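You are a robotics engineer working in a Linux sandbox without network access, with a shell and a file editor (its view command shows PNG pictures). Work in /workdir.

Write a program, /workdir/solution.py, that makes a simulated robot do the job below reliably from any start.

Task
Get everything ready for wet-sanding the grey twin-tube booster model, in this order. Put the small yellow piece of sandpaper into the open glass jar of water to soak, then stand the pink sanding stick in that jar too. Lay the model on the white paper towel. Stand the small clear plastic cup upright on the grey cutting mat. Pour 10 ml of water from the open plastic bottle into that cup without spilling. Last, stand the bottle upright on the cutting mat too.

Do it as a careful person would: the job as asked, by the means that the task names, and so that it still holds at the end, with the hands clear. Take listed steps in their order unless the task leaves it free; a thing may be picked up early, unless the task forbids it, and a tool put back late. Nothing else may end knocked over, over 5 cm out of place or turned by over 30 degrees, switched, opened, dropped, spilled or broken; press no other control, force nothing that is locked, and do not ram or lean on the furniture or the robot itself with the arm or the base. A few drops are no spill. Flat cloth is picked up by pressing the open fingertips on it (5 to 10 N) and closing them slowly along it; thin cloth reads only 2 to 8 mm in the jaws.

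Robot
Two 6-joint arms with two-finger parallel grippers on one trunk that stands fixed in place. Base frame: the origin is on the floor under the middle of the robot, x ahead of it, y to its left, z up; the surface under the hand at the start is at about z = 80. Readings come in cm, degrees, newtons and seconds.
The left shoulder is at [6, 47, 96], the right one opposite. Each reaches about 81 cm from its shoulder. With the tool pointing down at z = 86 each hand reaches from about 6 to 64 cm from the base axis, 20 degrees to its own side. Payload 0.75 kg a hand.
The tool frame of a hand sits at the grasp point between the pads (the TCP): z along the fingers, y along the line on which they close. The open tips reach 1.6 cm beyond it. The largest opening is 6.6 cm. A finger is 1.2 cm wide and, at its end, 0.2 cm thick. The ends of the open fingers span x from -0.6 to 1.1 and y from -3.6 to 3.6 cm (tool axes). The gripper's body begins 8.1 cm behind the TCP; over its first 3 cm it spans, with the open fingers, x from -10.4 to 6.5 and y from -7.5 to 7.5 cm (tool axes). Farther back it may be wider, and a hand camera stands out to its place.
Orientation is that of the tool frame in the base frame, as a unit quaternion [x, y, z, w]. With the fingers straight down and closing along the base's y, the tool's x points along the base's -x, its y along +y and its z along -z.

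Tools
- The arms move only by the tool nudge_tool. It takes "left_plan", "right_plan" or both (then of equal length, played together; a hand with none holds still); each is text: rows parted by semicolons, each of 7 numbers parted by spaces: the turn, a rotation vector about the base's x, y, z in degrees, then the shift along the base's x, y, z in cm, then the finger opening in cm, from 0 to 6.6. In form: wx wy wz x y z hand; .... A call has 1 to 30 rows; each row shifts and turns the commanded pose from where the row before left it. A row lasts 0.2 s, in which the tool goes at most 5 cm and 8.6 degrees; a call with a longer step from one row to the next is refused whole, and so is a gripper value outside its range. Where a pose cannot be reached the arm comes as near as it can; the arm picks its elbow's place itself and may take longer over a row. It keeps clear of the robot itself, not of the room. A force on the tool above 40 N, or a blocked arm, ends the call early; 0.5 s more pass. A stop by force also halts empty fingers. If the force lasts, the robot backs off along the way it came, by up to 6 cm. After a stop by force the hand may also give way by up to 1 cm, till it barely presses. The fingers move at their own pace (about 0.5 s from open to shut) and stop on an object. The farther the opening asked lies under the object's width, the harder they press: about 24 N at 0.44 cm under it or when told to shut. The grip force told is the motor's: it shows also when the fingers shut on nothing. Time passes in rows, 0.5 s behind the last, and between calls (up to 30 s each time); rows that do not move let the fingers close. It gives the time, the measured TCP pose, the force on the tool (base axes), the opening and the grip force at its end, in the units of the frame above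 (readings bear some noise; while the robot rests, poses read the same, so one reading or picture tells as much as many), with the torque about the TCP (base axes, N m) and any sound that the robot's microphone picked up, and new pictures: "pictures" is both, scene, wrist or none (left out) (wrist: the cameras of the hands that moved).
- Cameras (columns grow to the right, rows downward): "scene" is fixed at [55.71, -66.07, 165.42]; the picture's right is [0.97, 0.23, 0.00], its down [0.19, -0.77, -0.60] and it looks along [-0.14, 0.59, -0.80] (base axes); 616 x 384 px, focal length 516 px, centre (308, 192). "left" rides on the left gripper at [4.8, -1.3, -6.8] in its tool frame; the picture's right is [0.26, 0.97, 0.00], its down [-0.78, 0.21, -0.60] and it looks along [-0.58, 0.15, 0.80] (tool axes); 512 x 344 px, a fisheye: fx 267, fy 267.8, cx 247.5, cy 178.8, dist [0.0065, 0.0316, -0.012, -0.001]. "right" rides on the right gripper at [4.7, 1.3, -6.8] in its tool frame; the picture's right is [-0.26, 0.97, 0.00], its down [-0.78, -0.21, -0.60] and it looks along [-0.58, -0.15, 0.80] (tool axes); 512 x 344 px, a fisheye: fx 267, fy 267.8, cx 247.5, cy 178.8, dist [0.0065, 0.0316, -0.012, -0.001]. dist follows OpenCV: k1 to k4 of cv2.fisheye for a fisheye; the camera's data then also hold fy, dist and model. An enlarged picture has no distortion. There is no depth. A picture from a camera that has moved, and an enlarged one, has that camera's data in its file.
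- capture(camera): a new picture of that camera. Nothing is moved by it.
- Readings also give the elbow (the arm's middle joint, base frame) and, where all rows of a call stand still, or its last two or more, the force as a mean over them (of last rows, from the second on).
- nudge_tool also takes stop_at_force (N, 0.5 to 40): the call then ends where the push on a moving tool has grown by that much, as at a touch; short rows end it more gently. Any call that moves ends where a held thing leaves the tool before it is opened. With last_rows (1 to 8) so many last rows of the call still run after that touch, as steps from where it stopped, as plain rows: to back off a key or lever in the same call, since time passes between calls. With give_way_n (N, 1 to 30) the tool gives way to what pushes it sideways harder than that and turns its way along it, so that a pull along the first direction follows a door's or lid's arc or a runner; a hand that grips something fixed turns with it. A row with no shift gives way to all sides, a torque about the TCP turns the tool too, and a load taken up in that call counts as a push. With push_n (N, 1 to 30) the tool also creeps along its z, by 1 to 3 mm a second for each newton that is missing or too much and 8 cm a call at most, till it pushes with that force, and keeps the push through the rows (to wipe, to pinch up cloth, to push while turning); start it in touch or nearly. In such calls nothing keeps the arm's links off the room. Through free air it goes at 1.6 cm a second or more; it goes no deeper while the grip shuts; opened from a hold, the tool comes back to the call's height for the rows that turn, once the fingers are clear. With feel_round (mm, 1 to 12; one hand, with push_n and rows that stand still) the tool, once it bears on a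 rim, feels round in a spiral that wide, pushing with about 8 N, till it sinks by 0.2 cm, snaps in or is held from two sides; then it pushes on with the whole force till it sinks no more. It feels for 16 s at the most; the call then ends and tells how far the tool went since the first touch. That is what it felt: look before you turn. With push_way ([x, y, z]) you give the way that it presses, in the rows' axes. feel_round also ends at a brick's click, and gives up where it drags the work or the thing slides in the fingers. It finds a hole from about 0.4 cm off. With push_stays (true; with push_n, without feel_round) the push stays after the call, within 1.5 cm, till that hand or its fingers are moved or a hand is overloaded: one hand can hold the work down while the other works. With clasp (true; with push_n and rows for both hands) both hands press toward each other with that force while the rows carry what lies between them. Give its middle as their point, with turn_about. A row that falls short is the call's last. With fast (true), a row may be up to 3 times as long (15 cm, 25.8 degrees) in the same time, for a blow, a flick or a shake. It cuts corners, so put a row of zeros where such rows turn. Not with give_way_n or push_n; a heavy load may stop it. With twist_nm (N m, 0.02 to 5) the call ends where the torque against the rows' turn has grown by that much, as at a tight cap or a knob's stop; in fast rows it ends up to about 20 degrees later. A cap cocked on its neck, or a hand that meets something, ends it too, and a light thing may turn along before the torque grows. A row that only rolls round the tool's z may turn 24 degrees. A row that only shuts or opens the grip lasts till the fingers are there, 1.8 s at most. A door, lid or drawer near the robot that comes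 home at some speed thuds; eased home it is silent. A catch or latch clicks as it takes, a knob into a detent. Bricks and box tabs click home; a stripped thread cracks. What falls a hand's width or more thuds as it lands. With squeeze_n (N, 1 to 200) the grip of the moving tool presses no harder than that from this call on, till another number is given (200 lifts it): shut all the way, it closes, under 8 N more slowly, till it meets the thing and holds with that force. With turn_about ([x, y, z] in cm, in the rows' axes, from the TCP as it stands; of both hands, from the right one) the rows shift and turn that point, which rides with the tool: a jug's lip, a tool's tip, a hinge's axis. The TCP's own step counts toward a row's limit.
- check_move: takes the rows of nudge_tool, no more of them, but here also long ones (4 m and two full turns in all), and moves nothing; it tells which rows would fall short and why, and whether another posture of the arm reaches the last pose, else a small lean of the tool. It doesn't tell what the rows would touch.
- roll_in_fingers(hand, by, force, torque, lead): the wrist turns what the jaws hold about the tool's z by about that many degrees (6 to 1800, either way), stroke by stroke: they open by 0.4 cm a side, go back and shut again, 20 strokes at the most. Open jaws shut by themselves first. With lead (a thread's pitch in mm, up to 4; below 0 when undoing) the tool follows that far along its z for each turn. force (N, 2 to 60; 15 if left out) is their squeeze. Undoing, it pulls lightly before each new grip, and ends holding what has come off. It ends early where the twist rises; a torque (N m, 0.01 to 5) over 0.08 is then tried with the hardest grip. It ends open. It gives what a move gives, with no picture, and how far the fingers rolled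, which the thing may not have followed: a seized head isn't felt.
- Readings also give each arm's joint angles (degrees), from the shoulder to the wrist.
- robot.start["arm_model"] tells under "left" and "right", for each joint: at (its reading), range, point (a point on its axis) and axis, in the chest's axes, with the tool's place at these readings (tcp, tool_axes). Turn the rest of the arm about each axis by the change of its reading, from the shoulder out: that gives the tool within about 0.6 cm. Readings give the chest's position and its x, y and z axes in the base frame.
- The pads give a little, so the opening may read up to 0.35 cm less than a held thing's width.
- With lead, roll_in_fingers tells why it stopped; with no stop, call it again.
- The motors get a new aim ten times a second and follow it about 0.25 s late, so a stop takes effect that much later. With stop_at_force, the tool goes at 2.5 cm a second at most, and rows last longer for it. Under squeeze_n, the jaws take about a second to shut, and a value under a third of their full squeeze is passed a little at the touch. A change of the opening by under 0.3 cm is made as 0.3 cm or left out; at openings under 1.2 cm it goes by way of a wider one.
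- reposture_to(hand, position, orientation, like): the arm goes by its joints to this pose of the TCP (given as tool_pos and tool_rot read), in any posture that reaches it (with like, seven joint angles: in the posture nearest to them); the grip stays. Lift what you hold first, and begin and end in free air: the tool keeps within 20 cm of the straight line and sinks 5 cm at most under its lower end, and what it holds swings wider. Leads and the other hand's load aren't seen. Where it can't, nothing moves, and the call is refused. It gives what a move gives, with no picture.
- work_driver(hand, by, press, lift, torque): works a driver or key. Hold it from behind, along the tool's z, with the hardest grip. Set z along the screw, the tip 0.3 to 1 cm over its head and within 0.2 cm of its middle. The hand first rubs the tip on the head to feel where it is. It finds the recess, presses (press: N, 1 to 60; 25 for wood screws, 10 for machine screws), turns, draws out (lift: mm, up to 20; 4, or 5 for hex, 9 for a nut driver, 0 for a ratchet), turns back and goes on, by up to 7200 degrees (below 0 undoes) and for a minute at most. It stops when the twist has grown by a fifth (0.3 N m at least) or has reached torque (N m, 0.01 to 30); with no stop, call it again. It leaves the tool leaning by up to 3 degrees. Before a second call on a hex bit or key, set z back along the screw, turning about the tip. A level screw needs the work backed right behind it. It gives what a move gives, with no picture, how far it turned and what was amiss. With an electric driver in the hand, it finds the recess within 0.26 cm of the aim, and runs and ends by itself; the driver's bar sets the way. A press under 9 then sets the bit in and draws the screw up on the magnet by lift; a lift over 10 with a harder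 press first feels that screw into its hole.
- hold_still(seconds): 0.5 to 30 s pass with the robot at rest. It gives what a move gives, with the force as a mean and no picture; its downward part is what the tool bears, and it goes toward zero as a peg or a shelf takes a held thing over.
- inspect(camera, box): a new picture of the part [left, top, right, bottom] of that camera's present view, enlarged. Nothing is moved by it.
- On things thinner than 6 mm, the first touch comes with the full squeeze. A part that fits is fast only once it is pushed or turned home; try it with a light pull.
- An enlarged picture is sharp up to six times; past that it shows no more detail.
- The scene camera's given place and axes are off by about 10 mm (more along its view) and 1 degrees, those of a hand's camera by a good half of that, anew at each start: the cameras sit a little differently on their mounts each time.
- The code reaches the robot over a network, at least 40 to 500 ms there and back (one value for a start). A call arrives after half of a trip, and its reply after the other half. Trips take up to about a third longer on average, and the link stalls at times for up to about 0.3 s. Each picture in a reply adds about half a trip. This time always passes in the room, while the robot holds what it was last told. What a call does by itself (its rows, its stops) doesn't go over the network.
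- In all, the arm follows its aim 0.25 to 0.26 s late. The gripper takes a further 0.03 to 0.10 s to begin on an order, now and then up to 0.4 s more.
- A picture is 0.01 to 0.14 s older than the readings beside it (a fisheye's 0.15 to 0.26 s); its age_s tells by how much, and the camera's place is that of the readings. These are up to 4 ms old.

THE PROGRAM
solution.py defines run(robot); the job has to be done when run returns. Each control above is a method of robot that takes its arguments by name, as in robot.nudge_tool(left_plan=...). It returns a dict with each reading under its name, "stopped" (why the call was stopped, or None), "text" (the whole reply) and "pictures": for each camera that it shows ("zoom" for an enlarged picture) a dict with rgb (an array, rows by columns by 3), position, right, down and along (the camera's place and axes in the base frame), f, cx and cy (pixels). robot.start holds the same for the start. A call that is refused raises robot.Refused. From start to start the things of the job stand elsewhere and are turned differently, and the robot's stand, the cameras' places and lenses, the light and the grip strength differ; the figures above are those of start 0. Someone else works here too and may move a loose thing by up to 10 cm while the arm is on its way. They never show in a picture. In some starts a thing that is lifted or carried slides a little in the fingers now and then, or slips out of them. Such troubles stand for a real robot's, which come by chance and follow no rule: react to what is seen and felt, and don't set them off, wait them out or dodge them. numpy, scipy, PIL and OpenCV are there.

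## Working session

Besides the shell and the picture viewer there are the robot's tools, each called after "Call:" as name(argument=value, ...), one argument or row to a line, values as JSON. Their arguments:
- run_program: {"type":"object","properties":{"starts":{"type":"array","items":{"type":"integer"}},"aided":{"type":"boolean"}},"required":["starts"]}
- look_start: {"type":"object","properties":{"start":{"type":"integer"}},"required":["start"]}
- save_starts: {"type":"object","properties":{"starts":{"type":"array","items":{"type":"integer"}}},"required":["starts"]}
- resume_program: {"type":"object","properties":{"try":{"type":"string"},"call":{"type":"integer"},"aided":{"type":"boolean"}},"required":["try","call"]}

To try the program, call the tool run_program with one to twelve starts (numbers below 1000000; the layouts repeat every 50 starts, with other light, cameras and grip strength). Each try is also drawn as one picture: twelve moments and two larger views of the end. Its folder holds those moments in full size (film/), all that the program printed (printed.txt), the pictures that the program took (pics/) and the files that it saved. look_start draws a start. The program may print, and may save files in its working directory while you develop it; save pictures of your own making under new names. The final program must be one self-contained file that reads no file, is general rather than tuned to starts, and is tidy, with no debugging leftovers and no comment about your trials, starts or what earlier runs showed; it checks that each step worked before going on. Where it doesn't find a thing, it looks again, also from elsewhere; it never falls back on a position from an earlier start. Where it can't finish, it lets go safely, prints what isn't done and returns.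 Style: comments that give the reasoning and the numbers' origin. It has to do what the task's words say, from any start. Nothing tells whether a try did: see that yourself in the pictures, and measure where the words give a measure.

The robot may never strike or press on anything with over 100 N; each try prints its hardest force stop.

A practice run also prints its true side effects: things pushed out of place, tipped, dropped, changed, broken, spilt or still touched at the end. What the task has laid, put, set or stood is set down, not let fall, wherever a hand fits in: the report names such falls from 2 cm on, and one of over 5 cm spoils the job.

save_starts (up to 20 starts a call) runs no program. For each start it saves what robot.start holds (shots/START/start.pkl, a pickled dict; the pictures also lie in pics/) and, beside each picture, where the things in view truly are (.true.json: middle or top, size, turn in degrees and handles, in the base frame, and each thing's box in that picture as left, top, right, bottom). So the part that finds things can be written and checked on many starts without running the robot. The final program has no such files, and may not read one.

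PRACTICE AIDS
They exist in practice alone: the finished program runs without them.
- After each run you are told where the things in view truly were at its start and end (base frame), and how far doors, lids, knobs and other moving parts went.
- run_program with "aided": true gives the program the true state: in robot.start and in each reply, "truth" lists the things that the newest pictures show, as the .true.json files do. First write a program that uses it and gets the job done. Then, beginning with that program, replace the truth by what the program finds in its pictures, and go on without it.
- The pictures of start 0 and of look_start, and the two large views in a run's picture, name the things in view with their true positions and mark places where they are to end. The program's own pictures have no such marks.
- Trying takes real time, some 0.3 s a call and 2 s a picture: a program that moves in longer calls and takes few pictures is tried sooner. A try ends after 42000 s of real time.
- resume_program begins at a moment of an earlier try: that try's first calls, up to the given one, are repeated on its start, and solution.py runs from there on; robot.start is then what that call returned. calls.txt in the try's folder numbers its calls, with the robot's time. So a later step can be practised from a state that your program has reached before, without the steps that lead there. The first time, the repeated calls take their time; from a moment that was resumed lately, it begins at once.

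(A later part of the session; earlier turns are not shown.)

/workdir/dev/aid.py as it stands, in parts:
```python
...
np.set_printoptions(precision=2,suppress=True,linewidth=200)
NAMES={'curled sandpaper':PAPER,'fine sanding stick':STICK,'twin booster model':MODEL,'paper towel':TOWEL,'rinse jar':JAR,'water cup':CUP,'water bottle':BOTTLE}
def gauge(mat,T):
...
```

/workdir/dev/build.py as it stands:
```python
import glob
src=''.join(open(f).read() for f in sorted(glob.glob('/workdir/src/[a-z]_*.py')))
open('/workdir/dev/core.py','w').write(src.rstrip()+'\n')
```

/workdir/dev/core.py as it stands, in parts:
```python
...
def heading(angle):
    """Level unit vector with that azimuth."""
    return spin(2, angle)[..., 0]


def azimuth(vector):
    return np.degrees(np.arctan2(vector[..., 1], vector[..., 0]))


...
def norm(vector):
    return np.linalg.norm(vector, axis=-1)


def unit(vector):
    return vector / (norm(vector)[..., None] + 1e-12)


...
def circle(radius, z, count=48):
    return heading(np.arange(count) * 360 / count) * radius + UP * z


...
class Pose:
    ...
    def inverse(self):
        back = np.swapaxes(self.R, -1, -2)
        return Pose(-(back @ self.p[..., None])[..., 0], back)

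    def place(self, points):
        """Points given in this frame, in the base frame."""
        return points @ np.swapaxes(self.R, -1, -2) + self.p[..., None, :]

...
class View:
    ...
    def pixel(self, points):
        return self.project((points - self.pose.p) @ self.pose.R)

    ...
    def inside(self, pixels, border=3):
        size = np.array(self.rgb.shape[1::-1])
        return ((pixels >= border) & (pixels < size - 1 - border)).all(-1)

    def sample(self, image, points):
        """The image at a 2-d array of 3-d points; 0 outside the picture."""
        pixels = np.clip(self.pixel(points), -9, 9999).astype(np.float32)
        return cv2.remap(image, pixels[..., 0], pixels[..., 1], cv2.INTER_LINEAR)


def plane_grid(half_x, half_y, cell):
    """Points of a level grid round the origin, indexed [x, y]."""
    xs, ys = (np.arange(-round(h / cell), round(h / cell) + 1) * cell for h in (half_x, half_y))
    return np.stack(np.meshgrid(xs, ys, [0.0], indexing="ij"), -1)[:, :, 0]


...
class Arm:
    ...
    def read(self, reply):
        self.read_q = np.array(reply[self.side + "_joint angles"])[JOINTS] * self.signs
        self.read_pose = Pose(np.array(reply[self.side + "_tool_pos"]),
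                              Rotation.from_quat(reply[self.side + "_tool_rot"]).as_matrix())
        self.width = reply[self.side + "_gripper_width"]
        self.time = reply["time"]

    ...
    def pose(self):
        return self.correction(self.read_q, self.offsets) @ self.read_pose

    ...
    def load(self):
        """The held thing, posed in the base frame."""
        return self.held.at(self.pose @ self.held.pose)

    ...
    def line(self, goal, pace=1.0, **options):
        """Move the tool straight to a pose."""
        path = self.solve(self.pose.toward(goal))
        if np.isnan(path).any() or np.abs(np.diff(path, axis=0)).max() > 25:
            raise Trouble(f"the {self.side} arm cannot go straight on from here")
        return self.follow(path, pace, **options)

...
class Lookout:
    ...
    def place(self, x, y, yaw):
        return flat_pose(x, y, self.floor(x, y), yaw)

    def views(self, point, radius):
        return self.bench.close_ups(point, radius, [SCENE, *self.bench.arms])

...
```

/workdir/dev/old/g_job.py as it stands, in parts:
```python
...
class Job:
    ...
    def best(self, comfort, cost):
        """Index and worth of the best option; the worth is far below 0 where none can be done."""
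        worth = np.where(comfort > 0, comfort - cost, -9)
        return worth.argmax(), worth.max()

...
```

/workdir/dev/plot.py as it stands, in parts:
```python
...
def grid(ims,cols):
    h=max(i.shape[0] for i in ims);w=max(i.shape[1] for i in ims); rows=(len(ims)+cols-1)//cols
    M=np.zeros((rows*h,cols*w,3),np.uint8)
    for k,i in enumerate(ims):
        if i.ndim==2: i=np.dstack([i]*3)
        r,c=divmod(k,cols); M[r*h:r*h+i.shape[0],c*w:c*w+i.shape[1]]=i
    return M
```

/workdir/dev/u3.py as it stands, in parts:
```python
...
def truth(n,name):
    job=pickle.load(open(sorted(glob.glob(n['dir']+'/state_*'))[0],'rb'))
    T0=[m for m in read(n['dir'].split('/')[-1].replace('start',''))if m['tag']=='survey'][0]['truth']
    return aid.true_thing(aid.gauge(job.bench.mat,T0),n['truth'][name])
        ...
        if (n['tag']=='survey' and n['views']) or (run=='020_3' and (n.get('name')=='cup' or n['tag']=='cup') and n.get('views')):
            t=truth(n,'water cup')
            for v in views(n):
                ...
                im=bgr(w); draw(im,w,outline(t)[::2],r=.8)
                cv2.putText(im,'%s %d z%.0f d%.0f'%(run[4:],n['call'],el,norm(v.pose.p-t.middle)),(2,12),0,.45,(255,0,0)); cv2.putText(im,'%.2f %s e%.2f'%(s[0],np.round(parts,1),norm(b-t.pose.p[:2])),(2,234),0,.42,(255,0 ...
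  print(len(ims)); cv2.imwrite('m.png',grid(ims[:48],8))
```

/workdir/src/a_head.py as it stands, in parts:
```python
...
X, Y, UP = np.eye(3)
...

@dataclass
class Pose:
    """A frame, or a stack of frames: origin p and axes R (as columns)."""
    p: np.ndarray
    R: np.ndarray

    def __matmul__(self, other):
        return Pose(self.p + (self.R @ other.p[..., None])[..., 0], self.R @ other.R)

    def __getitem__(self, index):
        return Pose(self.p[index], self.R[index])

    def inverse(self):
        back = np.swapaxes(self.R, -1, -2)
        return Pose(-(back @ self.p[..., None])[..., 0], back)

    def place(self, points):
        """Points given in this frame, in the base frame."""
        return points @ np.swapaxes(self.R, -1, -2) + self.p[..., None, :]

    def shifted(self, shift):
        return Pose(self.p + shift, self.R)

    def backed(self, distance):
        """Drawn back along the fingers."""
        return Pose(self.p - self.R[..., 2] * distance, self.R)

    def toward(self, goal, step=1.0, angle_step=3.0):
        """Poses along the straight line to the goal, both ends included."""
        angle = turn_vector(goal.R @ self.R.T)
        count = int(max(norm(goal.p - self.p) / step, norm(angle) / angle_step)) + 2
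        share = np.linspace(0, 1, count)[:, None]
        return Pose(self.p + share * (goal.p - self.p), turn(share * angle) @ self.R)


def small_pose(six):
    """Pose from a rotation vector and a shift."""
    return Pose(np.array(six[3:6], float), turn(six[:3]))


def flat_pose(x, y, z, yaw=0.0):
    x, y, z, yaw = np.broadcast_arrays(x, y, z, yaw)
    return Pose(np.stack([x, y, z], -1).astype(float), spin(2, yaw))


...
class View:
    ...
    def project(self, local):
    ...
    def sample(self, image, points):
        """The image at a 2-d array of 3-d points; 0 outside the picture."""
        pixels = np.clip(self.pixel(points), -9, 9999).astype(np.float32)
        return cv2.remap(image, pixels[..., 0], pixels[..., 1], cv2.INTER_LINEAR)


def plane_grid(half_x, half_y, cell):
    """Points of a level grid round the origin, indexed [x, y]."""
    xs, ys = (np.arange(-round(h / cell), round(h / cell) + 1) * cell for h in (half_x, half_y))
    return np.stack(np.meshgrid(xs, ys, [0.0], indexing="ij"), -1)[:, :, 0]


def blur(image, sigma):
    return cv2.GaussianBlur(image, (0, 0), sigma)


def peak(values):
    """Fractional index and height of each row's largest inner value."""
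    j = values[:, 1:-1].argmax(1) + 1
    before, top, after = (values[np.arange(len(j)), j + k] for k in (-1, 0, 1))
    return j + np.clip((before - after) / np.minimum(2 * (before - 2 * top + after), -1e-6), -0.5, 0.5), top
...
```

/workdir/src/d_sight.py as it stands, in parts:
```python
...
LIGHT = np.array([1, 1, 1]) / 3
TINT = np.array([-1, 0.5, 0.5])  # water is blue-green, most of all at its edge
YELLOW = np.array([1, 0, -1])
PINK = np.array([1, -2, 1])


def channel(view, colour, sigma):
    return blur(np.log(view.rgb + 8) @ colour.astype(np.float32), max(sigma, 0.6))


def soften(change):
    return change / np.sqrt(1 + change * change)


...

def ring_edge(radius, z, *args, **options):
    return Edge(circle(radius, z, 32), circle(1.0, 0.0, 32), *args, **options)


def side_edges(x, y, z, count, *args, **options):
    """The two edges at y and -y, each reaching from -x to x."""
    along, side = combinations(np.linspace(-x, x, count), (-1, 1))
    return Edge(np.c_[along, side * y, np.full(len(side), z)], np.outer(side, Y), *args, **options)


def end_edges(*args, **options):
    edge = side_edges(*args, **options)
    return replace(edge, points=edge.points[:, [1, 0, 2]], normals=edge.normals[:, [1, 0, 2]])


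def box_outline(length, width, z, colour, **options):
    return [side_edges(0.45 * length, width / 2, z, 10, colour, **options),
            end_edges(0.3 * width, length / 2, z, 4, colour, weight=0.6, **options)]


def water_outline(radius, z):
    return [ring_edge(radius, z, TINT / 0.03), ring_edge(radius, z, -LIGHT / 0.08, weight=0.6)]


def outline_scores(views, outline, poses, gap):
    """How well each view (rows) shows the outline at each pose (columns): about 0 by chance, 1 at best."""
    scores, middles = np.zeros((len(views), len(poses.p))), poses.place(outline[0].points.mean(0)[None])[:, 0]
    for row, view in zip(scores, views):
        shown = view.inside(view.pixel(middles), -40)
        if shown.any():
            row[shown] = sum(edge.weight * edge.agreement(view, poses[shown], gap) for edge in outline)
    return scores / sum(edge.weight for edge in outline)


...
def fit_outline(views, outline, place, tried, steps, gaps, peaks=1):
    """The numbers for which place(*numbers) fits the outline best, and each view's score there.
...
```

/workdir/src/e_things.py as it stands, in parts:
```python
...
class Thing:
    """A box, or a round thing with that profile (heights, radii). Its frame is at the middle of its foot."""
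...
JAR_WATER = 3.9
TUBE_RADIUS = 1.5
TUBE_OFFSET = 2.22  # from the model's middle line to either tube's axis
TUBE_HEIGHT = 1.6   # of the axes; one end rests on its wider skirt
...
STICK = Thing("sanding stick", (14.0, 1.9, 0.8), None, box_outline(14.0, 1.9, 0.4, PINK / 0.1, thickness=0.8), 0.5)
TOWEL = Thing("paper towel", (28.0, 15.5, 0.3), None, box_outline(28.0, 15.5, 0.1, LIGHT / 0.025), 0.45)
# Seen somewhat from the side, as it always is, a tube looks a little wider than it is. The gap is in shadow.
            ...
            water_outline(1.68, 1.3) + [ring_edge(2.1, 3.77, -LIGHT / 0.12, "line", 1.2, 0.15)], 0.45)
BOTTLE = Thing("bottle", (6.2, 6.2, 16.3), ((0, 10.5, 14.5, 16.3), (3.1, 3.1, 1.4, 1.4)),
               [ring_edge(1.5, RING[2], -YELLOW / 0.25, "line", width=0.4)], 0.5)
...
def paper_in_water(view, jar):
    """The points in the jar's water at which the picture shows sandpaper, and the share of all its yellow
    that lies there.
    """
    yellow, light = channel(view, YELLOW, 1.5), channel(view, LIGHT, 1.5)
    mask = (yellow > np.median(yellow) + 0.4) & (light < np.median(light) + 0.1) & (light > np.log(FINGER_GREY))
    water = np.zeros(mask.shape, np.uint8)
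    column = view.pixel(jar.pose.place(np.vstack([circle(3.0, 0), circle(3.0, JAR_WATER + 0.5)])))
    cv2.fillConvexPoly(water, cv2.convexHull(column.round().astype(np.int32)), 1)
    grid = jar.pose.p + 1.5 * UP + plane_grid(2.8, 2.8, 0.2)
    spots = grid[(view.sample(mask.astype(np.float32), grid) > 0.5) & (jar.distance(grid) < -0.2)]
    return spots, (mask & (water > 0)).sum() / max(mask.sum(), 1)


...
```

View /workdir/dev/m.png

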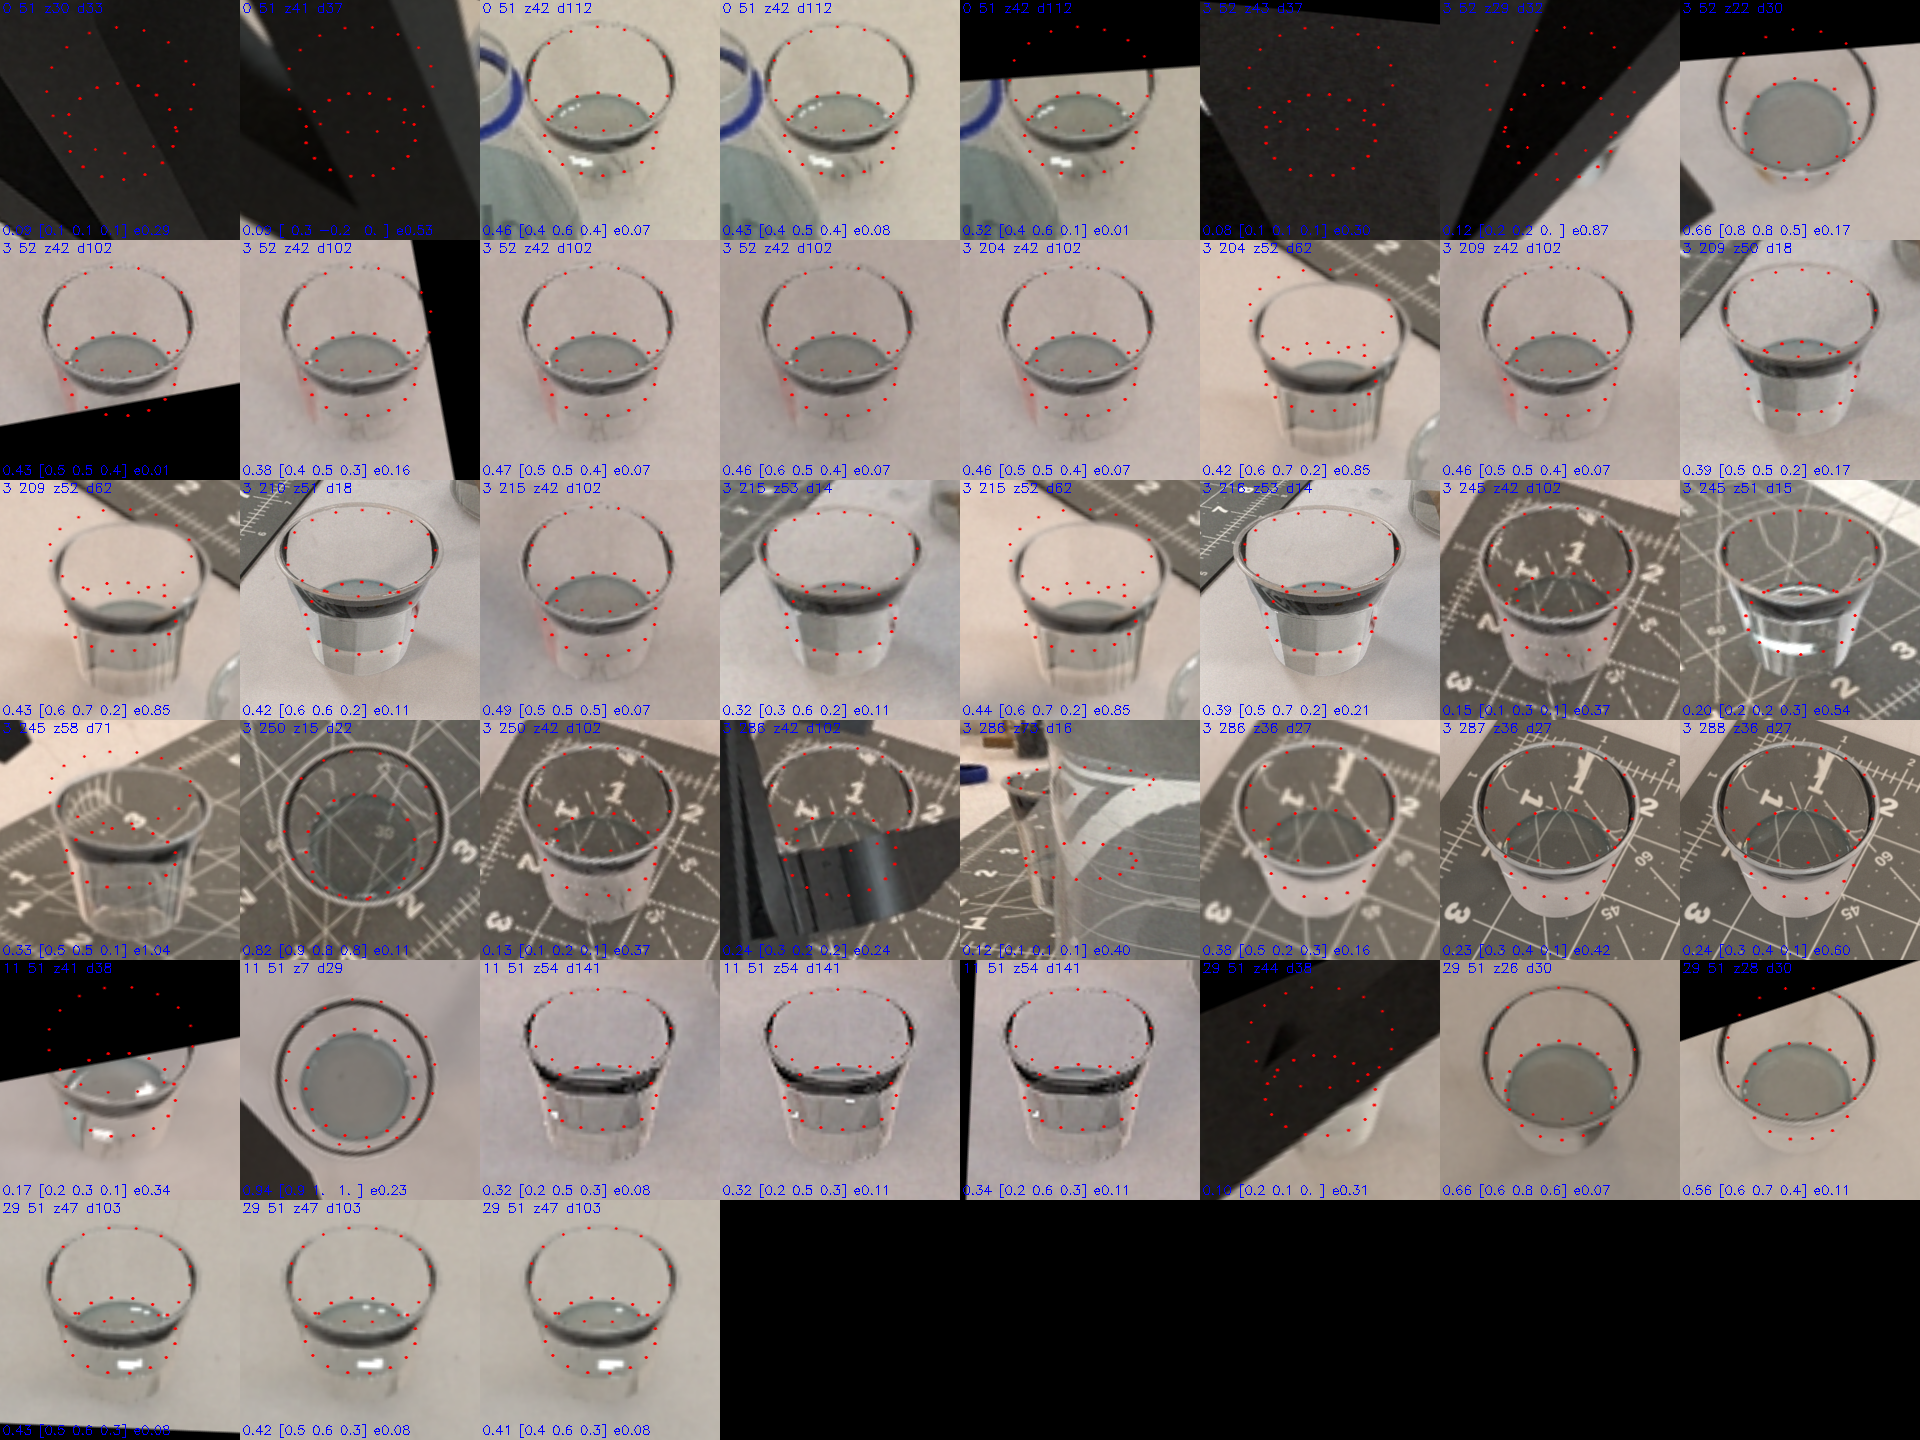

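```bash
cd /workdir/dev; cat > u4.py <<'E'
from u3 import *
D=[]
for run in ('020_0','020_3','020_11','020_29'):
    for n in read(run):
        if (n['tag']=='survey' and n['views']) or (run=='020_3' and (n.get('name')=='cup' or n['tag']=='cup') and n.get('views')):
            t=truth(n,'water cup')
            for v in views(n):
                d=norm(v.pose.p-t.middle)
                if not v.inside(v.pixel(t.pose.place(circle(2.4,3.8))),3).all() or 50<d<80: continue
                if (v.sample(v.grey,t.pose.place(circle(2.4,3.8))[None])<45).mean()>.15: continue
                D.append((run,n['call'],v,t))
pickle.dump(D,open('cups.pkl','wb'))
ims=[]
for run,call,v,t in D:
    el=np.degrees(np.arccos(unit(v.pose.p-t.middle)[2])); az=azimuth(v.pose.p-t.pose.p)
    o=heading(az+np.arange(-180,180,1.5)); P=t.pose.p+2.2*o+3.8*UP
    ac=unit(np.cross(np.cross(o,UP),v.pose.p-P)); ac*=np.sign((ac*o).sum(1))[:,None]
    s=np.arange(-.8,.8,.02); im=v.sample(v.rgb,P[None]+s[:,None,None]*ac[None])
    im=np.clip((im-im.mean())*1.6+128,0,255).astype(np.uint8)[...,::-1].copy(); im=cv2.resize(im,None,fx=1.5,fy=1.5)
    for x in range(0,360,30): im[60,x:x+4]=(0,0,255)
    cv2.putText(im,'%s %d z%.0f d%.0f'%(run[4:],call,el,norm(v.pose.p-t.middle)),(2,12),0,.45,(255,0,0)); ims.append((el,im))
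ims.sort(key=lambda x:x[0]); print(len(ims)); cv2.imwrite('m.png',grid([i for _,i in ims],5))
E
python3 u4.py
```

```text
30
```

View /workdir/dev/m.png

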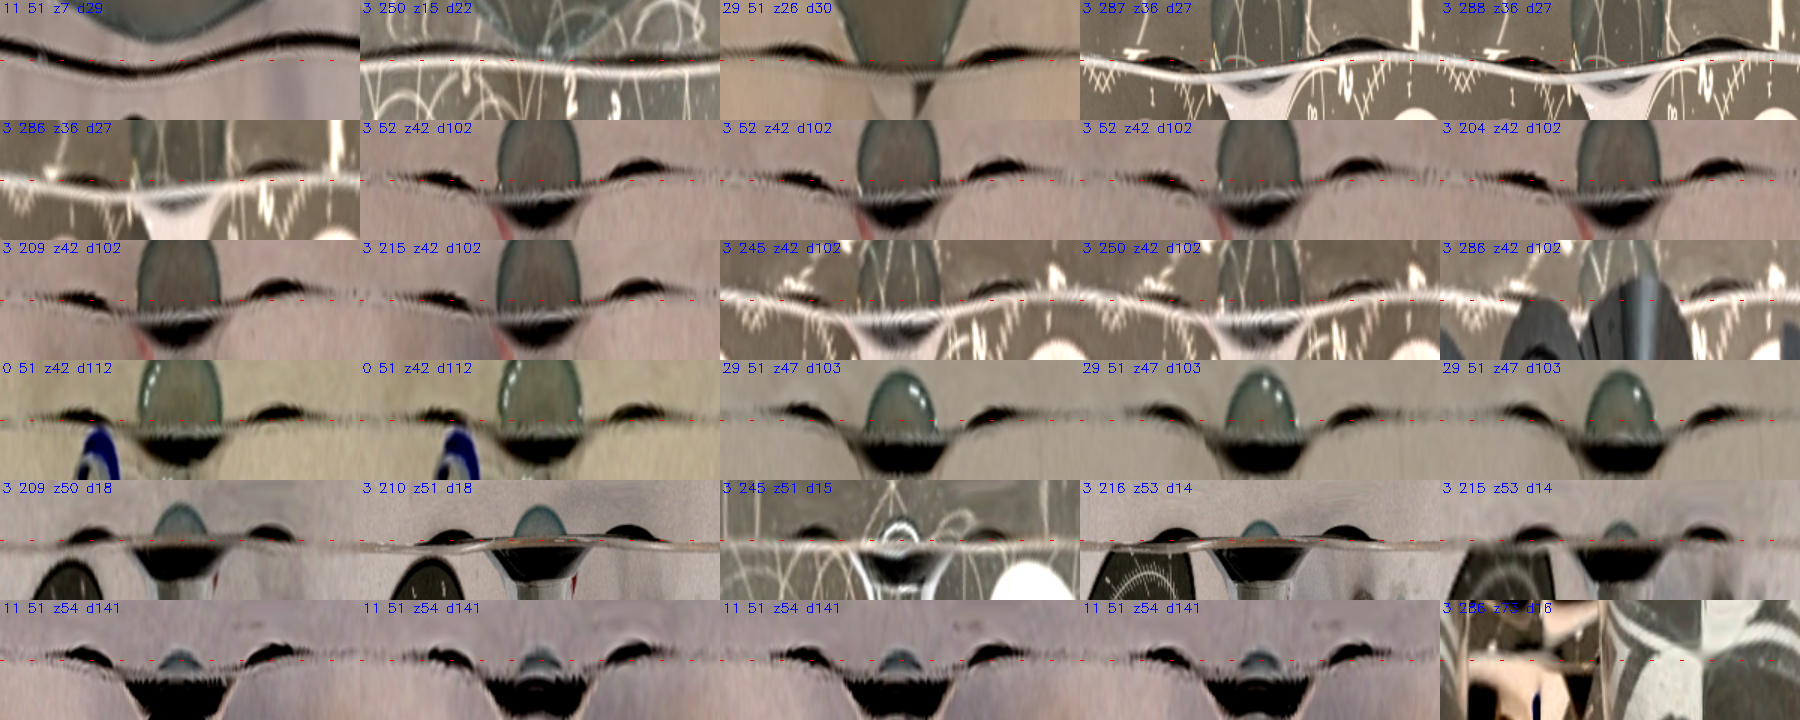

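```bash
cd /workdir/dev; cat > u5.py <<'E'
from u3 import *
ims=[];D=[]
for run in ('020_0','020_3','020_11','020_29'):
    for n in read(run):
        if (n['tag']=='survey' and n['views']) or (n.get('name')=='model' and n.get('views') and n['tag']!='gauge'):
            t=truth(n,'twin booster model')
            for v in views(n):
                d=norm(v.pose.p-t.middle)
                if v.inside(v.pixel(t.points),3).mean()<.8: continue
                D.append((run,n['call'],v,t)); 
pickle.dump(D,open('models.pkl','wb'))
seen=set()
for run,call,v,t in D:
    k=(run,tuple(v.pose.p.round()),tuple(t.pose.p.round()))
    if k in seen: continue
    seen.add(k)
    g=plane_grid(14,5.5,.06)+1.6*UP; im=v.sample(v.rgb,t.pose.place(g.reshape(-1,3)).reshape(g.shape)).transpose(1,0,2)
    im=np.clip(im,0,255).astype(np.uint8)[...,::-1].copy()
    for x in range(-14,15): im[:8 if x%5 else 16,int((x+14)/.06)-(x==14)]=(0,0,255)
    s=t.pose.inverse().place(v.pose.p[None])[0]
    cv2.putText(im,'%s %d %s %.0f'%(run[4:],call,s.round(),azimuth(t.pose.R[:,0])),(2,180),0,.45,(255,0,0)); ims.append(im)
print(len(ims)); cv2.imwrite('m.png',grid(ims[:28],4))
E
python3 u5.py
```

```text
39
```

View /workdir/dev/m.png

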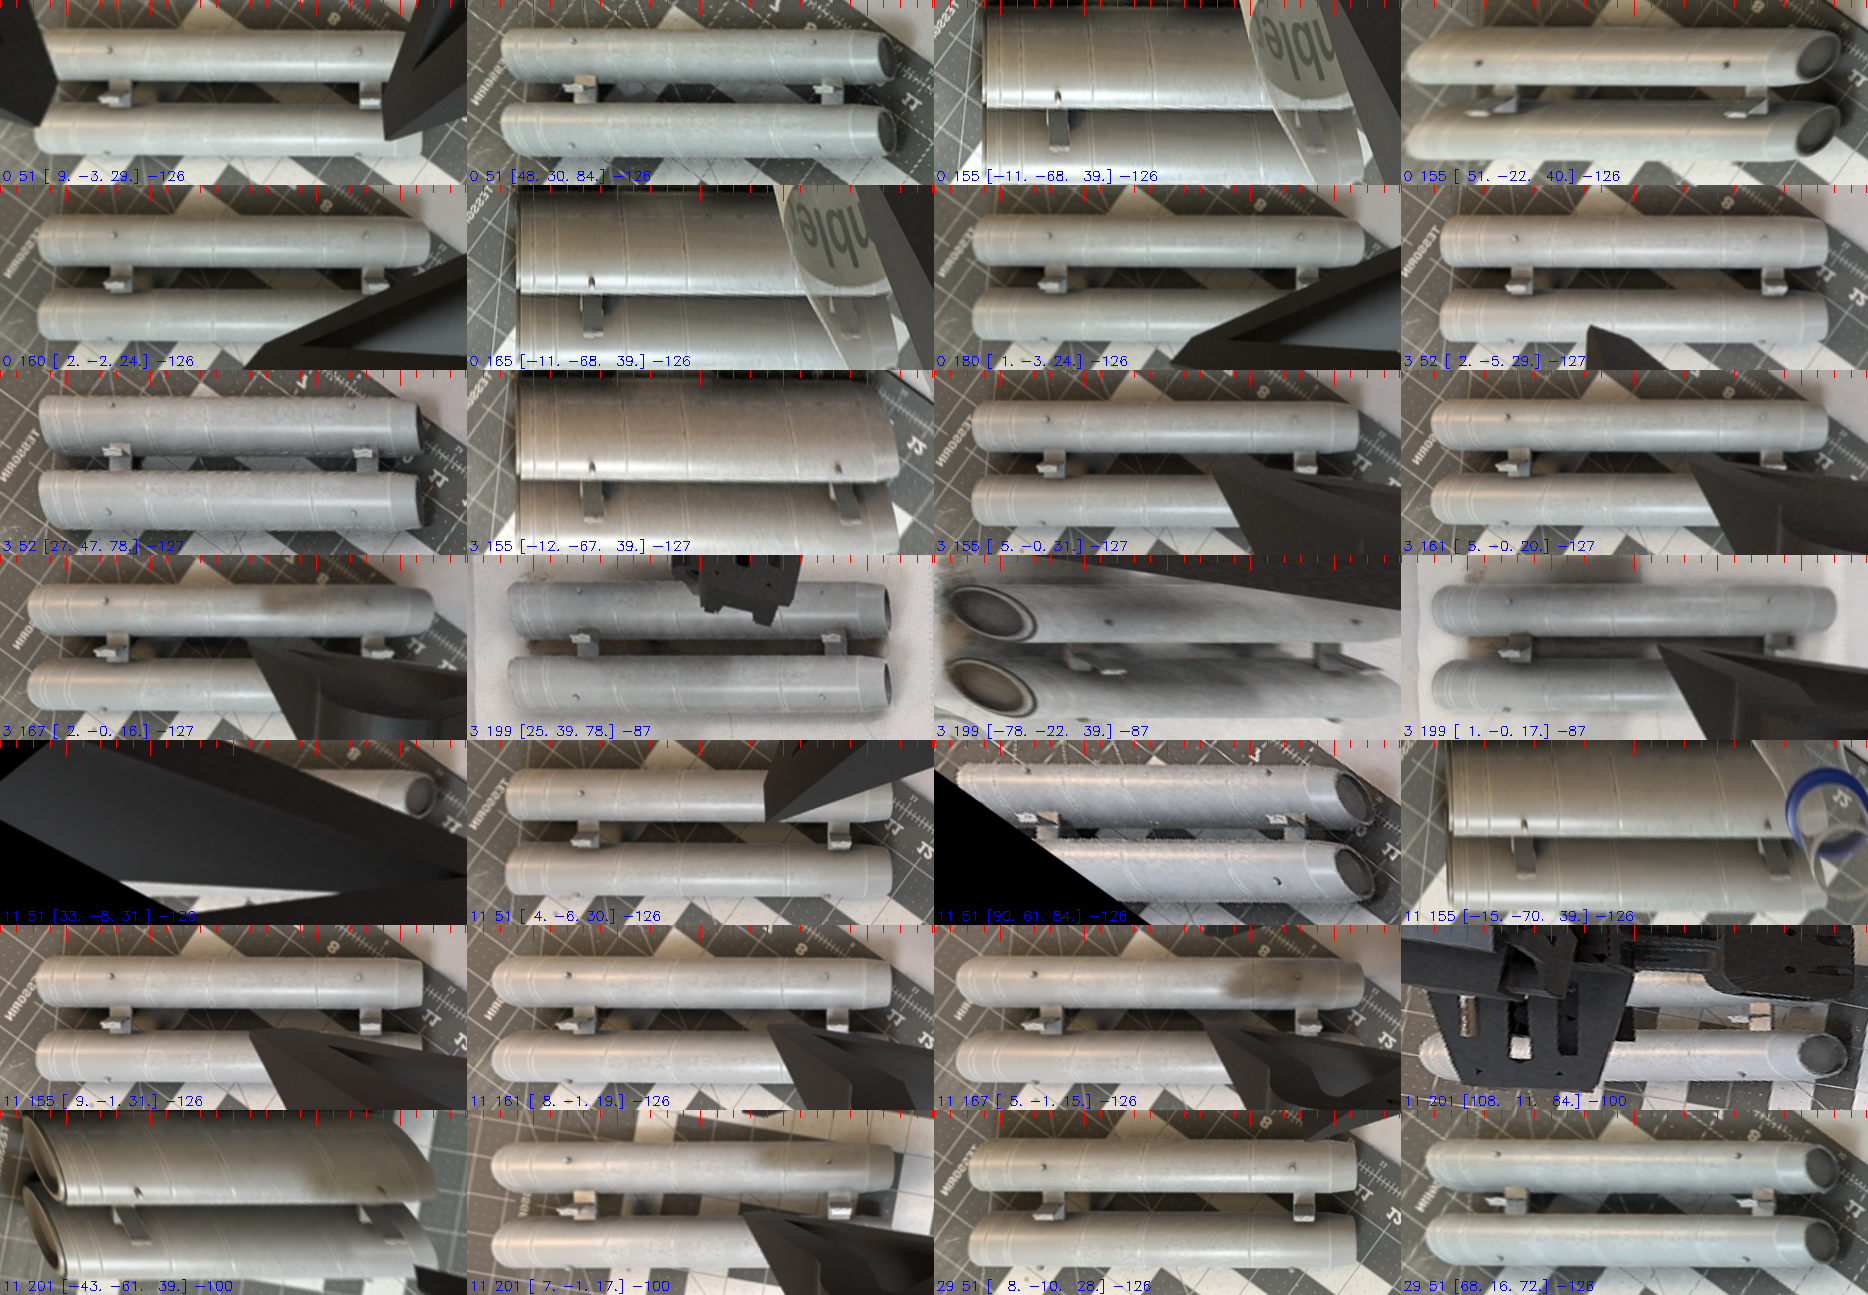

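```bash
cd /workdir; cp -r src dev/old/src_020; python3 - <<'E'
import re
p='src/d_sight.py'; s=open(p).read()
s=s.replace('''PINK = np.array([1, -2, 1])
''','''PINK = np.array([1, -2, 1])
''')
a=s.index('@dataclass\nclass Edge'); b=s.index('def ring_edge')
s=s[:a]+'''@dataclass
class Edge:
    """Points on an outline, their outward normals, and the colour change that counts as clear there.

    A "step" has more of the colour inside than outside, a "faint" one just that much more, a "line" of some
    width more than on both sides, and "any" is a step of either sign. Two weights are for the light bench and
    for the dark mat behind it. With a thickness, the face toward the camera is meant. An edge of a round thing
    is given as it looks from the thing's x.
    """
    points: np.ndarray
    normals: np.ndarray
    colour: np.ndarray
    style: str = "step"
    weight: tuple = 1.0
    width: float = 0.0
    thickness: float = 0.0
    round: bool = False

    def agreement(self, view, poses, gap):
        """From -1 to 1 for each pose: how well the picture shows this edge, sampled that far (cm) to either side."""
        local = view.pose.inverse() @ poses
        if self.round:
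            local = local @ flat_pose(0, 0, 0, azimuth(local.inverse().p))
        sight = local[len(poses.p) // 2].inverse().p - self.points
        points = self.points + np.outer(np.sign(sight[:, 2]), UP) * self.thickness / 2
        across, along = self.normals, np.cross(self.normals, UP)
        if self.style == "line":  # a thin ring looks as wide from the side as from above
            across = unit(np.cross(along, sight))
        across, along = (gap + self.width / 2) * across, 2 * gap * along
        stencil = [-across, across] + {"line": [0 * across], "any": [along - across, along + across]}.get(self.style, [])
        image = channel(view, self.colour, 0.6 * gap * view.focal[0] / np.median(norm(local.place(points[:1]))))
        answers = []
        for some in np.array_split(np.arange(len(poses.p)), 1 + len(poses.p) // 4000):
            pixels = np.clip(view.project(local[some].place(np.vstack(points + np.array(stencil)))), -9, 9999)
            values = cv2.remap(image, pixels.astype(np.float32), None, cv2.INTER_LINEAR, borderValue=np.nan)
            answers.append(np.nan_to_num(self.answer(*np.split(values, len(stencil), 1))).mean(1))
        return np.concatenate(answers)

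    def answer(self, inner, outer, *more):
        step = inner - outer
        if self.style == "faint":
            return step * np.exp((1 - step * step) / 2)
        if self.style == "line":
            return (soften(more[0] - inner) + soften(more[0] - outer)) / 2
        if self.style == "any":  # a true edge changes across and not along; texture does both
            return soften(np.abs(step + more[0] - more[1]) / 2 - np.abs(inner + outer - more[0] - more[1]) / 2)
        return soften(step)


'''+s[b:]
s=s.replace('''def ring_edge(radius, z, *args, **options):
    return Edge(circle(radius, z, 32), circle(1.0, 0.0, 32), *args, **options)
''','''def ring_edge(radius, z, *args, angles=range(0, 360, 12), **options):
    outward = heading(np.array(angles))
    return Edge(radius * outward + np.multiply.outer(z, UP), outward, *args, round=True, **options)
''')
s=s.replace('''    for row, view in zip(scores, views):
        shown = view.inside(view.pixel(middles), -40)
        if shown.any():
            row[shown] = sum(edge.weight * edge.agreement(view, poses[shown], gap) for edge in outline)
    return scores / sum(edge.weight for edge in outline)
''','''    weights = np.array([np.broadcast_to(edge.weight, 2) for edge in outline])
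    for row, view in zip(scores, views):
        shown = view.inside(view.pixel(middles), -40)
        if shown.any():
            parts = [edge.agreement(view, poses[shown], gap) for edge in outline]
            row[shown] = ((weights / weights.sum(0)).T @ parts).max(0)
    return scores
''')
s=s.replace('''def water_outline(radius, z):
    return [ring_edge(radius, z, TINT / 0.03), ring_edge(radius, z, -LIGHT / 0.08, weight=0.6)]
''','''def water_outline(radius, z, **options):
    return [ring_edge(radius, z, TINT / 0.03, **options), ring_edge(radius, z, -LIGHT / 0.08, weight=0.6, **options)]
''')
s=s.replace('''def box_outline(length, width, z, colour, **options):
    return [side_edges(0.45 * length, width / 2, z, 10, colour, **options),
            end_edges(0.3 * width, length / 2, z, 4, colour, weight=0.6, **options)]
''','''def box_outline(length, width, z, *args, **options):
    return [side_edges(0.45 * length, width / 2, z, 10, *args, **options),
            end_edges(0.3 * width, length / 2, z, 4, *args, weight=0.6, **options)]
''')
open(p,'w').write(s)

p='src/a_head.py'; s=open(p).read()
s=s.replace('''        return cv2.remap(image, pixels[..., 0], pixels[..., 1], cv2.INTER_LINEAR)

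''','''        return cv2.remap(image, pixels[..., 0], pixels[..., 1], cv2.INTER_LINEAR)

    def silhouette(self, points):
        """The pixels that a convex body with these points covers."""
        mask = np.zeros(self.rgb.shape[:2], np.uint8)
        if ((points - self.pose.p) @ self.pose.R[:, 2] > 1).all():
            cv2.fillConvexPoly(mask, cv2.convexHull(self.pixel(points).round().astype(np.int32)), 1)
        return mask > 0

    def without(self, things):
        """The picture with these things blanked out."""
        rgb = self.rgb.copy()
        for thing in things:
            rgb[self.silhouette(thing.points)] = np.nan
        return replace(self, rgb=rgb)

''')
open(p,'w').write(s)

p='src/e_things.py'; s=open(p).read()
a=s.index('TOWEL = Thing'); b=s.index('BOTTLE = Thing')
s=s[:a]+'''# The towel is always a tenth lighter than the bench and a hundredth greener; most other edges are far stronger.
TOWEL = Thing("paper towel", (28.0, 15.5, 0.3), None, box_outline(28.0, 15.5, 0.1, LIGHT / 0.09, "faint")
              + box_outline(28.0, 15.5, 0.1, -PINK / 0.02, "faint"), 0.45)
# Seen somewhat from the side, as it always is, a tube looks a little wider than it is. The gap is in shadow.
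MODEL = Thing("model", (22.2, 7.5, 3.3), None, [
    side_edges(9.5, TUBE_OFFSET + 1.04 * TUBE_RADIUS, TUBE_HEIGHT, 10, LIGHT / 0.12, "any"),
    side_edges(9.5, TUBE_OFFSET - 1.04 * TUBE_RADIUS, TUBE_HEIGHT, 10, -LIGHT / 0.25, weight=1.5),
    end_edges(TUBE_OFFSET, 11.1, TUBE_HEIGHT + 1.4, 2, LIGHT / 0.2, "any", 0.6)], 0.48)
JAR = Thing("jar", (6.0, 6.0, 7.4), ((0, 6.1, 6.6, 7.4), (3.0, 3.0, 2.75, 2.75)),
            water_outline(2.8, JAR_WATER) + [ring_edge(2.62, 7.35, TINT / 0.015, "line", 0.6, 0.3)], 0.5)
# The cup has some water in it already, of which the far edge shows best. Its wall shows as a dark line, inside
# the rim at the sides and under it in front. Against the mat the rim itself is a light line.
CUP_LINE = np.arange(-120, 121, 10)
CUP = Thing("cup", (4.6, 4.6, 3.8), ((0, 3.8), (1.6, 2.3)), water_outline(1.68, 1.3, angles=range(80, 281, 10)) + [
    ring_edge(2.1, np.interp(np.abs(CUP_LINE), (30, 80), (3.35, 3.77)), -LIGHT / 0.12, "line", (1.6, 0.5), 0.2,
              angles=CUP_LINE),
    ring_edge(2.26, 3.8, LIGHT / 0.12, "line", (0, 2.2), 0.12)], 0.45)
'''+s[b:]
s=s.replace('''    water = np.zeros(mask.shape, np.uint8)
    column = view.pixel(jar.pose.place(np.vstack([circle(3.0, 0), circle(3.0, JAR_WATER + 0.5)])))
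    cv2.fillConvexPoly(water, cv2.convexHull(column.round().astype(np.int32)), 1)
''','''    water = view.silhouette(jar.pose.place(np.vstack([circle(3.0, 0), circle(3.0, JAR_WATER + 0.5)])))
''').replace("(mask & (water > 0)).sum()","(mask & water).sum()")
open(p,'w').write(s)
E
cd dev; python3 build.py; cat > u6.py <<'E'
from u3 import *
def pl(t): return lambda x,y,w: flat_pose(x,y,t.pose.p[2],w)
for run,call,v,t in pickle.load(open('cups.pkl','rb')):
    el=np.degrees(np.arccos(unit(v.pose.p-t.middle)[2])); o=[]
    for gaps in ((.5,),(.25,),(.25,.12),(.25,.12,.07)):
        b,s=fit_outline([v],CUP.outline,pl(t),(*t.pose.p[:2],0),(1,1,0),gaps); o.append('%.2f e%.2f'%(s[0],norm(b[:2]-t.pose.p[:2])))
    print(run,call,'z%.0f d%.0f'%(el,norm(v.pose.p-t.middle)),'mat' if t.pose.p[2]>80.1 else '   ',o,np.round([e.agreement(v,pl(t)(*b[:,None]),.12)[0] for e in CUP.outline],1))
seen=set()
for run,call,v,t in pickle.load(open('models.pkl','rb')):
    k=(run,tuple(v.pose.p.round()),tuple(t.pose.p.round()))
    if k in seen or 50<norm(v.pose.p-t.pose.p)<88: continue
    seen.add(k)
    tried=[(*(t.pose.p+d*t.pose.R[:,0])[:2],azimuth(t.pose.R[:,0])) for d in np.arange(-3.5,3.6,1.4)]
    b,s=fit_outline([v],MODEL.outline,pl(t),tried,(1,1,MODEL.turning),(.7,.25,.12),3)
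    print(run,call,'d%.0f'%norm(v.pose.p-t.middle),'%.2f'%s[0],(np.r_[b[:2],t.pose.p[2]]-t.pose.p)@t.pose.R,np.round([e.agreement(v,pl(t)(*b[:,None]),.12)[0] for e in MODEL.outline],1))
E
python3 u6.py
```

```text
020_0 51 z42 d112     ['0.64 e0.00', '0.70 e0.15', '0.70 e0.15', '0.61 e0.15'] [ 0.5  0.7  0.8 -0.2]
020_0 51 z42 d112     ['0.62 e0.00', '0.67 e0.15', '0.67 e0.15', '0.58 e0.15'] [ 0.5  0.7  0.8 -0.2]
020_3 52 z42 d102     ['0.69 e0.00', '0.75 e0.15', '0.72 e0.23', '0.62 e0.22'] [ 0.6  0.8  0.8 -0.1]
020_3 52 z42 d102     ['0.73 e0.00', '0.75 e0.15', '0.71 e0.23', '0.61 e0.22'] [ 0.6  0.8  0.8 -0.1]
020_3 52 z42 d102     ['0.71 e0.00', '0.74 e0.15', '0.69 e0.22', '0.59 e0.23'] [ 0.5  0.8  0.8 -0.1]
020_3 204 z42 d102     ['0.73 e0.00', '0.76 e0.15', '0.72 e0.23', '0.62 e0.22'] [ 0.6  0.8  0.8 -0.1]
020_3 209 z42 d102     ['0.71 e0.00', '0.75 e0.15', '0.69 e0.23', '0.60 e0.22'] [ 0.6  0.8  0.8 -0.1]
020_3 209 z50 d18     ['0.60 e0.30', '0.67 e0.00', '0.63 e0.10', '0.55 e0.04'] [ 0.5  0.5  0.8 -0.1]
020_3 210 z51 d18     ['0.64 e0.42', '0.69 e0.21', '0.66 e0.08', '0.58 e0.06'] [ 0.5  0.5  0.7 -0.1]
020_3 215 z42 d102     ['0.69 e0.00', '0.72 e0.15', '0.68 e0.23', '0.59 e0.22'] [ 0.6  0.7  0.7 -0. ]
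020_3 215 z53 d14     ['0.44 e0.30', '0.50 e0.21', '0.54 e0.01', '0.47 e0.04'] [ 0.   0.7  0.8 -0. ]
020_3 216 z53 d14     ['0.50 e0.30', '0.62 e0.21', '0.59 e0.08', '0.49 e0.09'] [ 0.3  0.8  0.7 -0.1]
020_3 245 z42 d102 mat ['0.42 e0.85', '0.54 e0.15', '0.64 e0.22', '0.58 e0.18'] [0.7 0.5 0.4 0.7]
020_3 245 z51 d15 mat ['0.39 e0.30', '0.35 e0.00', '0.44 e0.00', '0.50 e0.00'] [ 0.4 -0.1  0.6  0.6]
020_3 250 z15 d22 mat ['0.46 e0.42', '0.62 e0.21', '0.75 e0.08', '0.78 e0.09'] [0.9 0.9 0.6 0.8]
020_3 250 z42 d102 mat ['0.41 e0.85', '0.57 e0.15', '0.65 e0.22', '0.60 e0.18'] [0.7 0.4 0.4 0.8]
020_3 286 z42 d102 mat ['0.31 e0.30', '0.34 e0.15', '0.43 e0.15', '0.42 e0.15'] [0.6 0.2 0.2 0.4]
020_3 286 z73 d16 mat ['0.11 e0.42', '0.11 e0.87', '0.13 e0.78', '0.12 e0.74'] [ 0.3 -0.1  0.1  0. ]
020_3 286 z36 d27 mat ['0.47 e0.67', '0.52 e0.15', '0.59 e0.17', '0.59 e0.15'] [0.8 0.7 0.4 0.6]
020_3 287 z36 d27 mat ['0.56 e0.42', '0.61 e0.15', '0.65 e0.16', '0.65 e0.20'] [0.8 0.7 0.5 0.5]
020_3 288 z36 d27 mat ['0.56 e0.42', '0.61 e0.15', '0.64 e0.16', '0.66 e0.20'] [0.8 0.7 0.5 0.5]
020_11 51 z7 d29     ['0.49 e0.30', '0.84 e0.30', '0.94 e0.24', '0.92 e0.24'] [0.9 1.  1.  0. ]
020_11 51 z54 d141     ['0.47 e0.00', '0.46 e0.30', '0.40 e0.23', '0.34 e0.23'] [ 0.3  0.4  0.5 -0.1]
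020_11 51 z54 d141     ['0.60 e0.00', '0.59 e0.30', '0.48 e0.30', '0.39 e0.30'] [ 0.   0.5  0.8 -0.2]
020_11 51 z54 d141     ['0.59 e0.00', '0.53 e0.30', '0.39 e0.23', '0.31 e0.10'] [ 0.   0.6  0.4 -0.1]
020_11 51 z54 d141     ['0.61 e0.00', '0.56 e0.30', '0.45 e0.30', '0.33 e0.26'] [-0.   0.6  0.7 -0.2]
020_29 51 z26 d30     ['0.67 e0.00', '0.75 e0.00', '0.77 e0.00', '0.72 e0.04'] [ 0.9  0.9  0.6 -0.2]
020_29 51 z47 d103     ['0.73 e0.00', '0.74 e0.30', '0.62 e0.30', '0.48 e0.30'] [ 0.4  0.5  0.8 -0.2]
020_29 51 z47 d103     ['0.73 e0.00', '0.74 e0.30', '0.63 e0.30', '0.51 e0.30'] [ 0.4  0.5  0.8 -0.2]
020_29 51 z47 d103     ['0.72 e0.00', '0.73 e0.30', '0.62 e0.30', '0.48 e0.30'] [ 0.4  0.6  0.8 -0.2]
020_0 51 d29 0.66 [ 0.12 -0.01  0.  ] [0.7 0.7 0.6]
020_0 51 d100 0.73 [ 0.09 -0.01  0.  ] [0.8 0.6 0.9]
020_0 160 d22 0.66 [0.18 0.04 0.  ] [0.7 0.7 0.5]
020_0 180 d23 0.64 [0.26 0.01 0.  ] [0.6 0.7 0.5]
020_3 52 d28 0.76 [0.01 0.1  0.  ] [0.6 0.8 0.9]
020_3 52 d93 0.69 [0.1  0.08 0.  ] [0.7 0.6 1. ]
020_3 155 d30 0.65 [0.2  0.06 0.  ] [0.7 0.7 0.6]
020_3 161 d19 0.65 [ 0.12 -0.    0.  ] [0.7 0.7 0.6]
020_3 167 d14 0.62 [0.1  0.03 0.  ] [0.6 0.7 0.5]
020_3 199 d90 0.50 [ 1.62 -0.25  0.  ] [0.5 0.7 0.1]
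020_3 199 d89 0.53 [0.66 0.39 0.  ] [0.5 0.5 0.6]
020_3 199 d15 0.42 [-0.69 -0.09  0.  ] [0.5 0.5 0.1]
020_11 51 d45 0.23 [ 0.26 -2.99  0.  ] [0.1 0.3 0.2]
020_11 51 d29 0.73 [0.15 0.01 0.  ] [0.5 0.8 0.9]
020_11 51 d136 0.62 [ 0.27 -0.09  0.  ] [0.6 0.6 0.6]
020_11 155 d31 0.66 [0.13 0.1  0.  ] [0.6 0.7 0.6]
020_11 161 d19 0.67 [0.16 0.17 0.  ] [0.7 0.7 0.6]
020_11 167 d15 0.61 [0.03 0.17 0.  ] [0.6 0.7 0.4]
020_11 201 d136 0.34 [2.37 0.61 0.  ] [0.4 0.4 0.1]
020_11 201 d17 0.37 [-3.33  0.73  0.  ] [0.3 0.5 0.2]
020_29 51 d29 0.69 [ 0.15 -0.03  0.  ] [0.5 0.7 0.9]
020_29 51 d99 0.76 [0.23 0.03 0.  ] [0.8 0.7 0.9]
020_29 152 d27 0.62 [-0.04  0.04  0.  ] [0.7 0.7 0.3]
020_29 158 d18 0.72 [0.02 0.09 0.  ] [0.6 0.7 0.9]
020_29 164 d14 0.51 [-0.09 -0.01  0.  ] [0.3 0.7 0.4]
020_29 165 d14 0.54 [-0.38  0.03  0.  ] [0.4 0.7 0.3]
020_29 209 d27 0.69 [-2.69  0.04  0.  ] [0.7 0.7 0.5]
020_29 218 d18 0.69 [0.26 0.01 0.  ] [0.7 0.8 0.4]
020_29 224 d14 0.44 [0.73 0.21 0.  ] [0.5 0.6 0.1]
020_29 276 d27 0.67 [-2.93  0.02  0.  ] [0.7 0.8 0.3]
020_29 284 d27 0.70 [-3.08  0.01  0.  ] [0.7 0.8 0.4]
```

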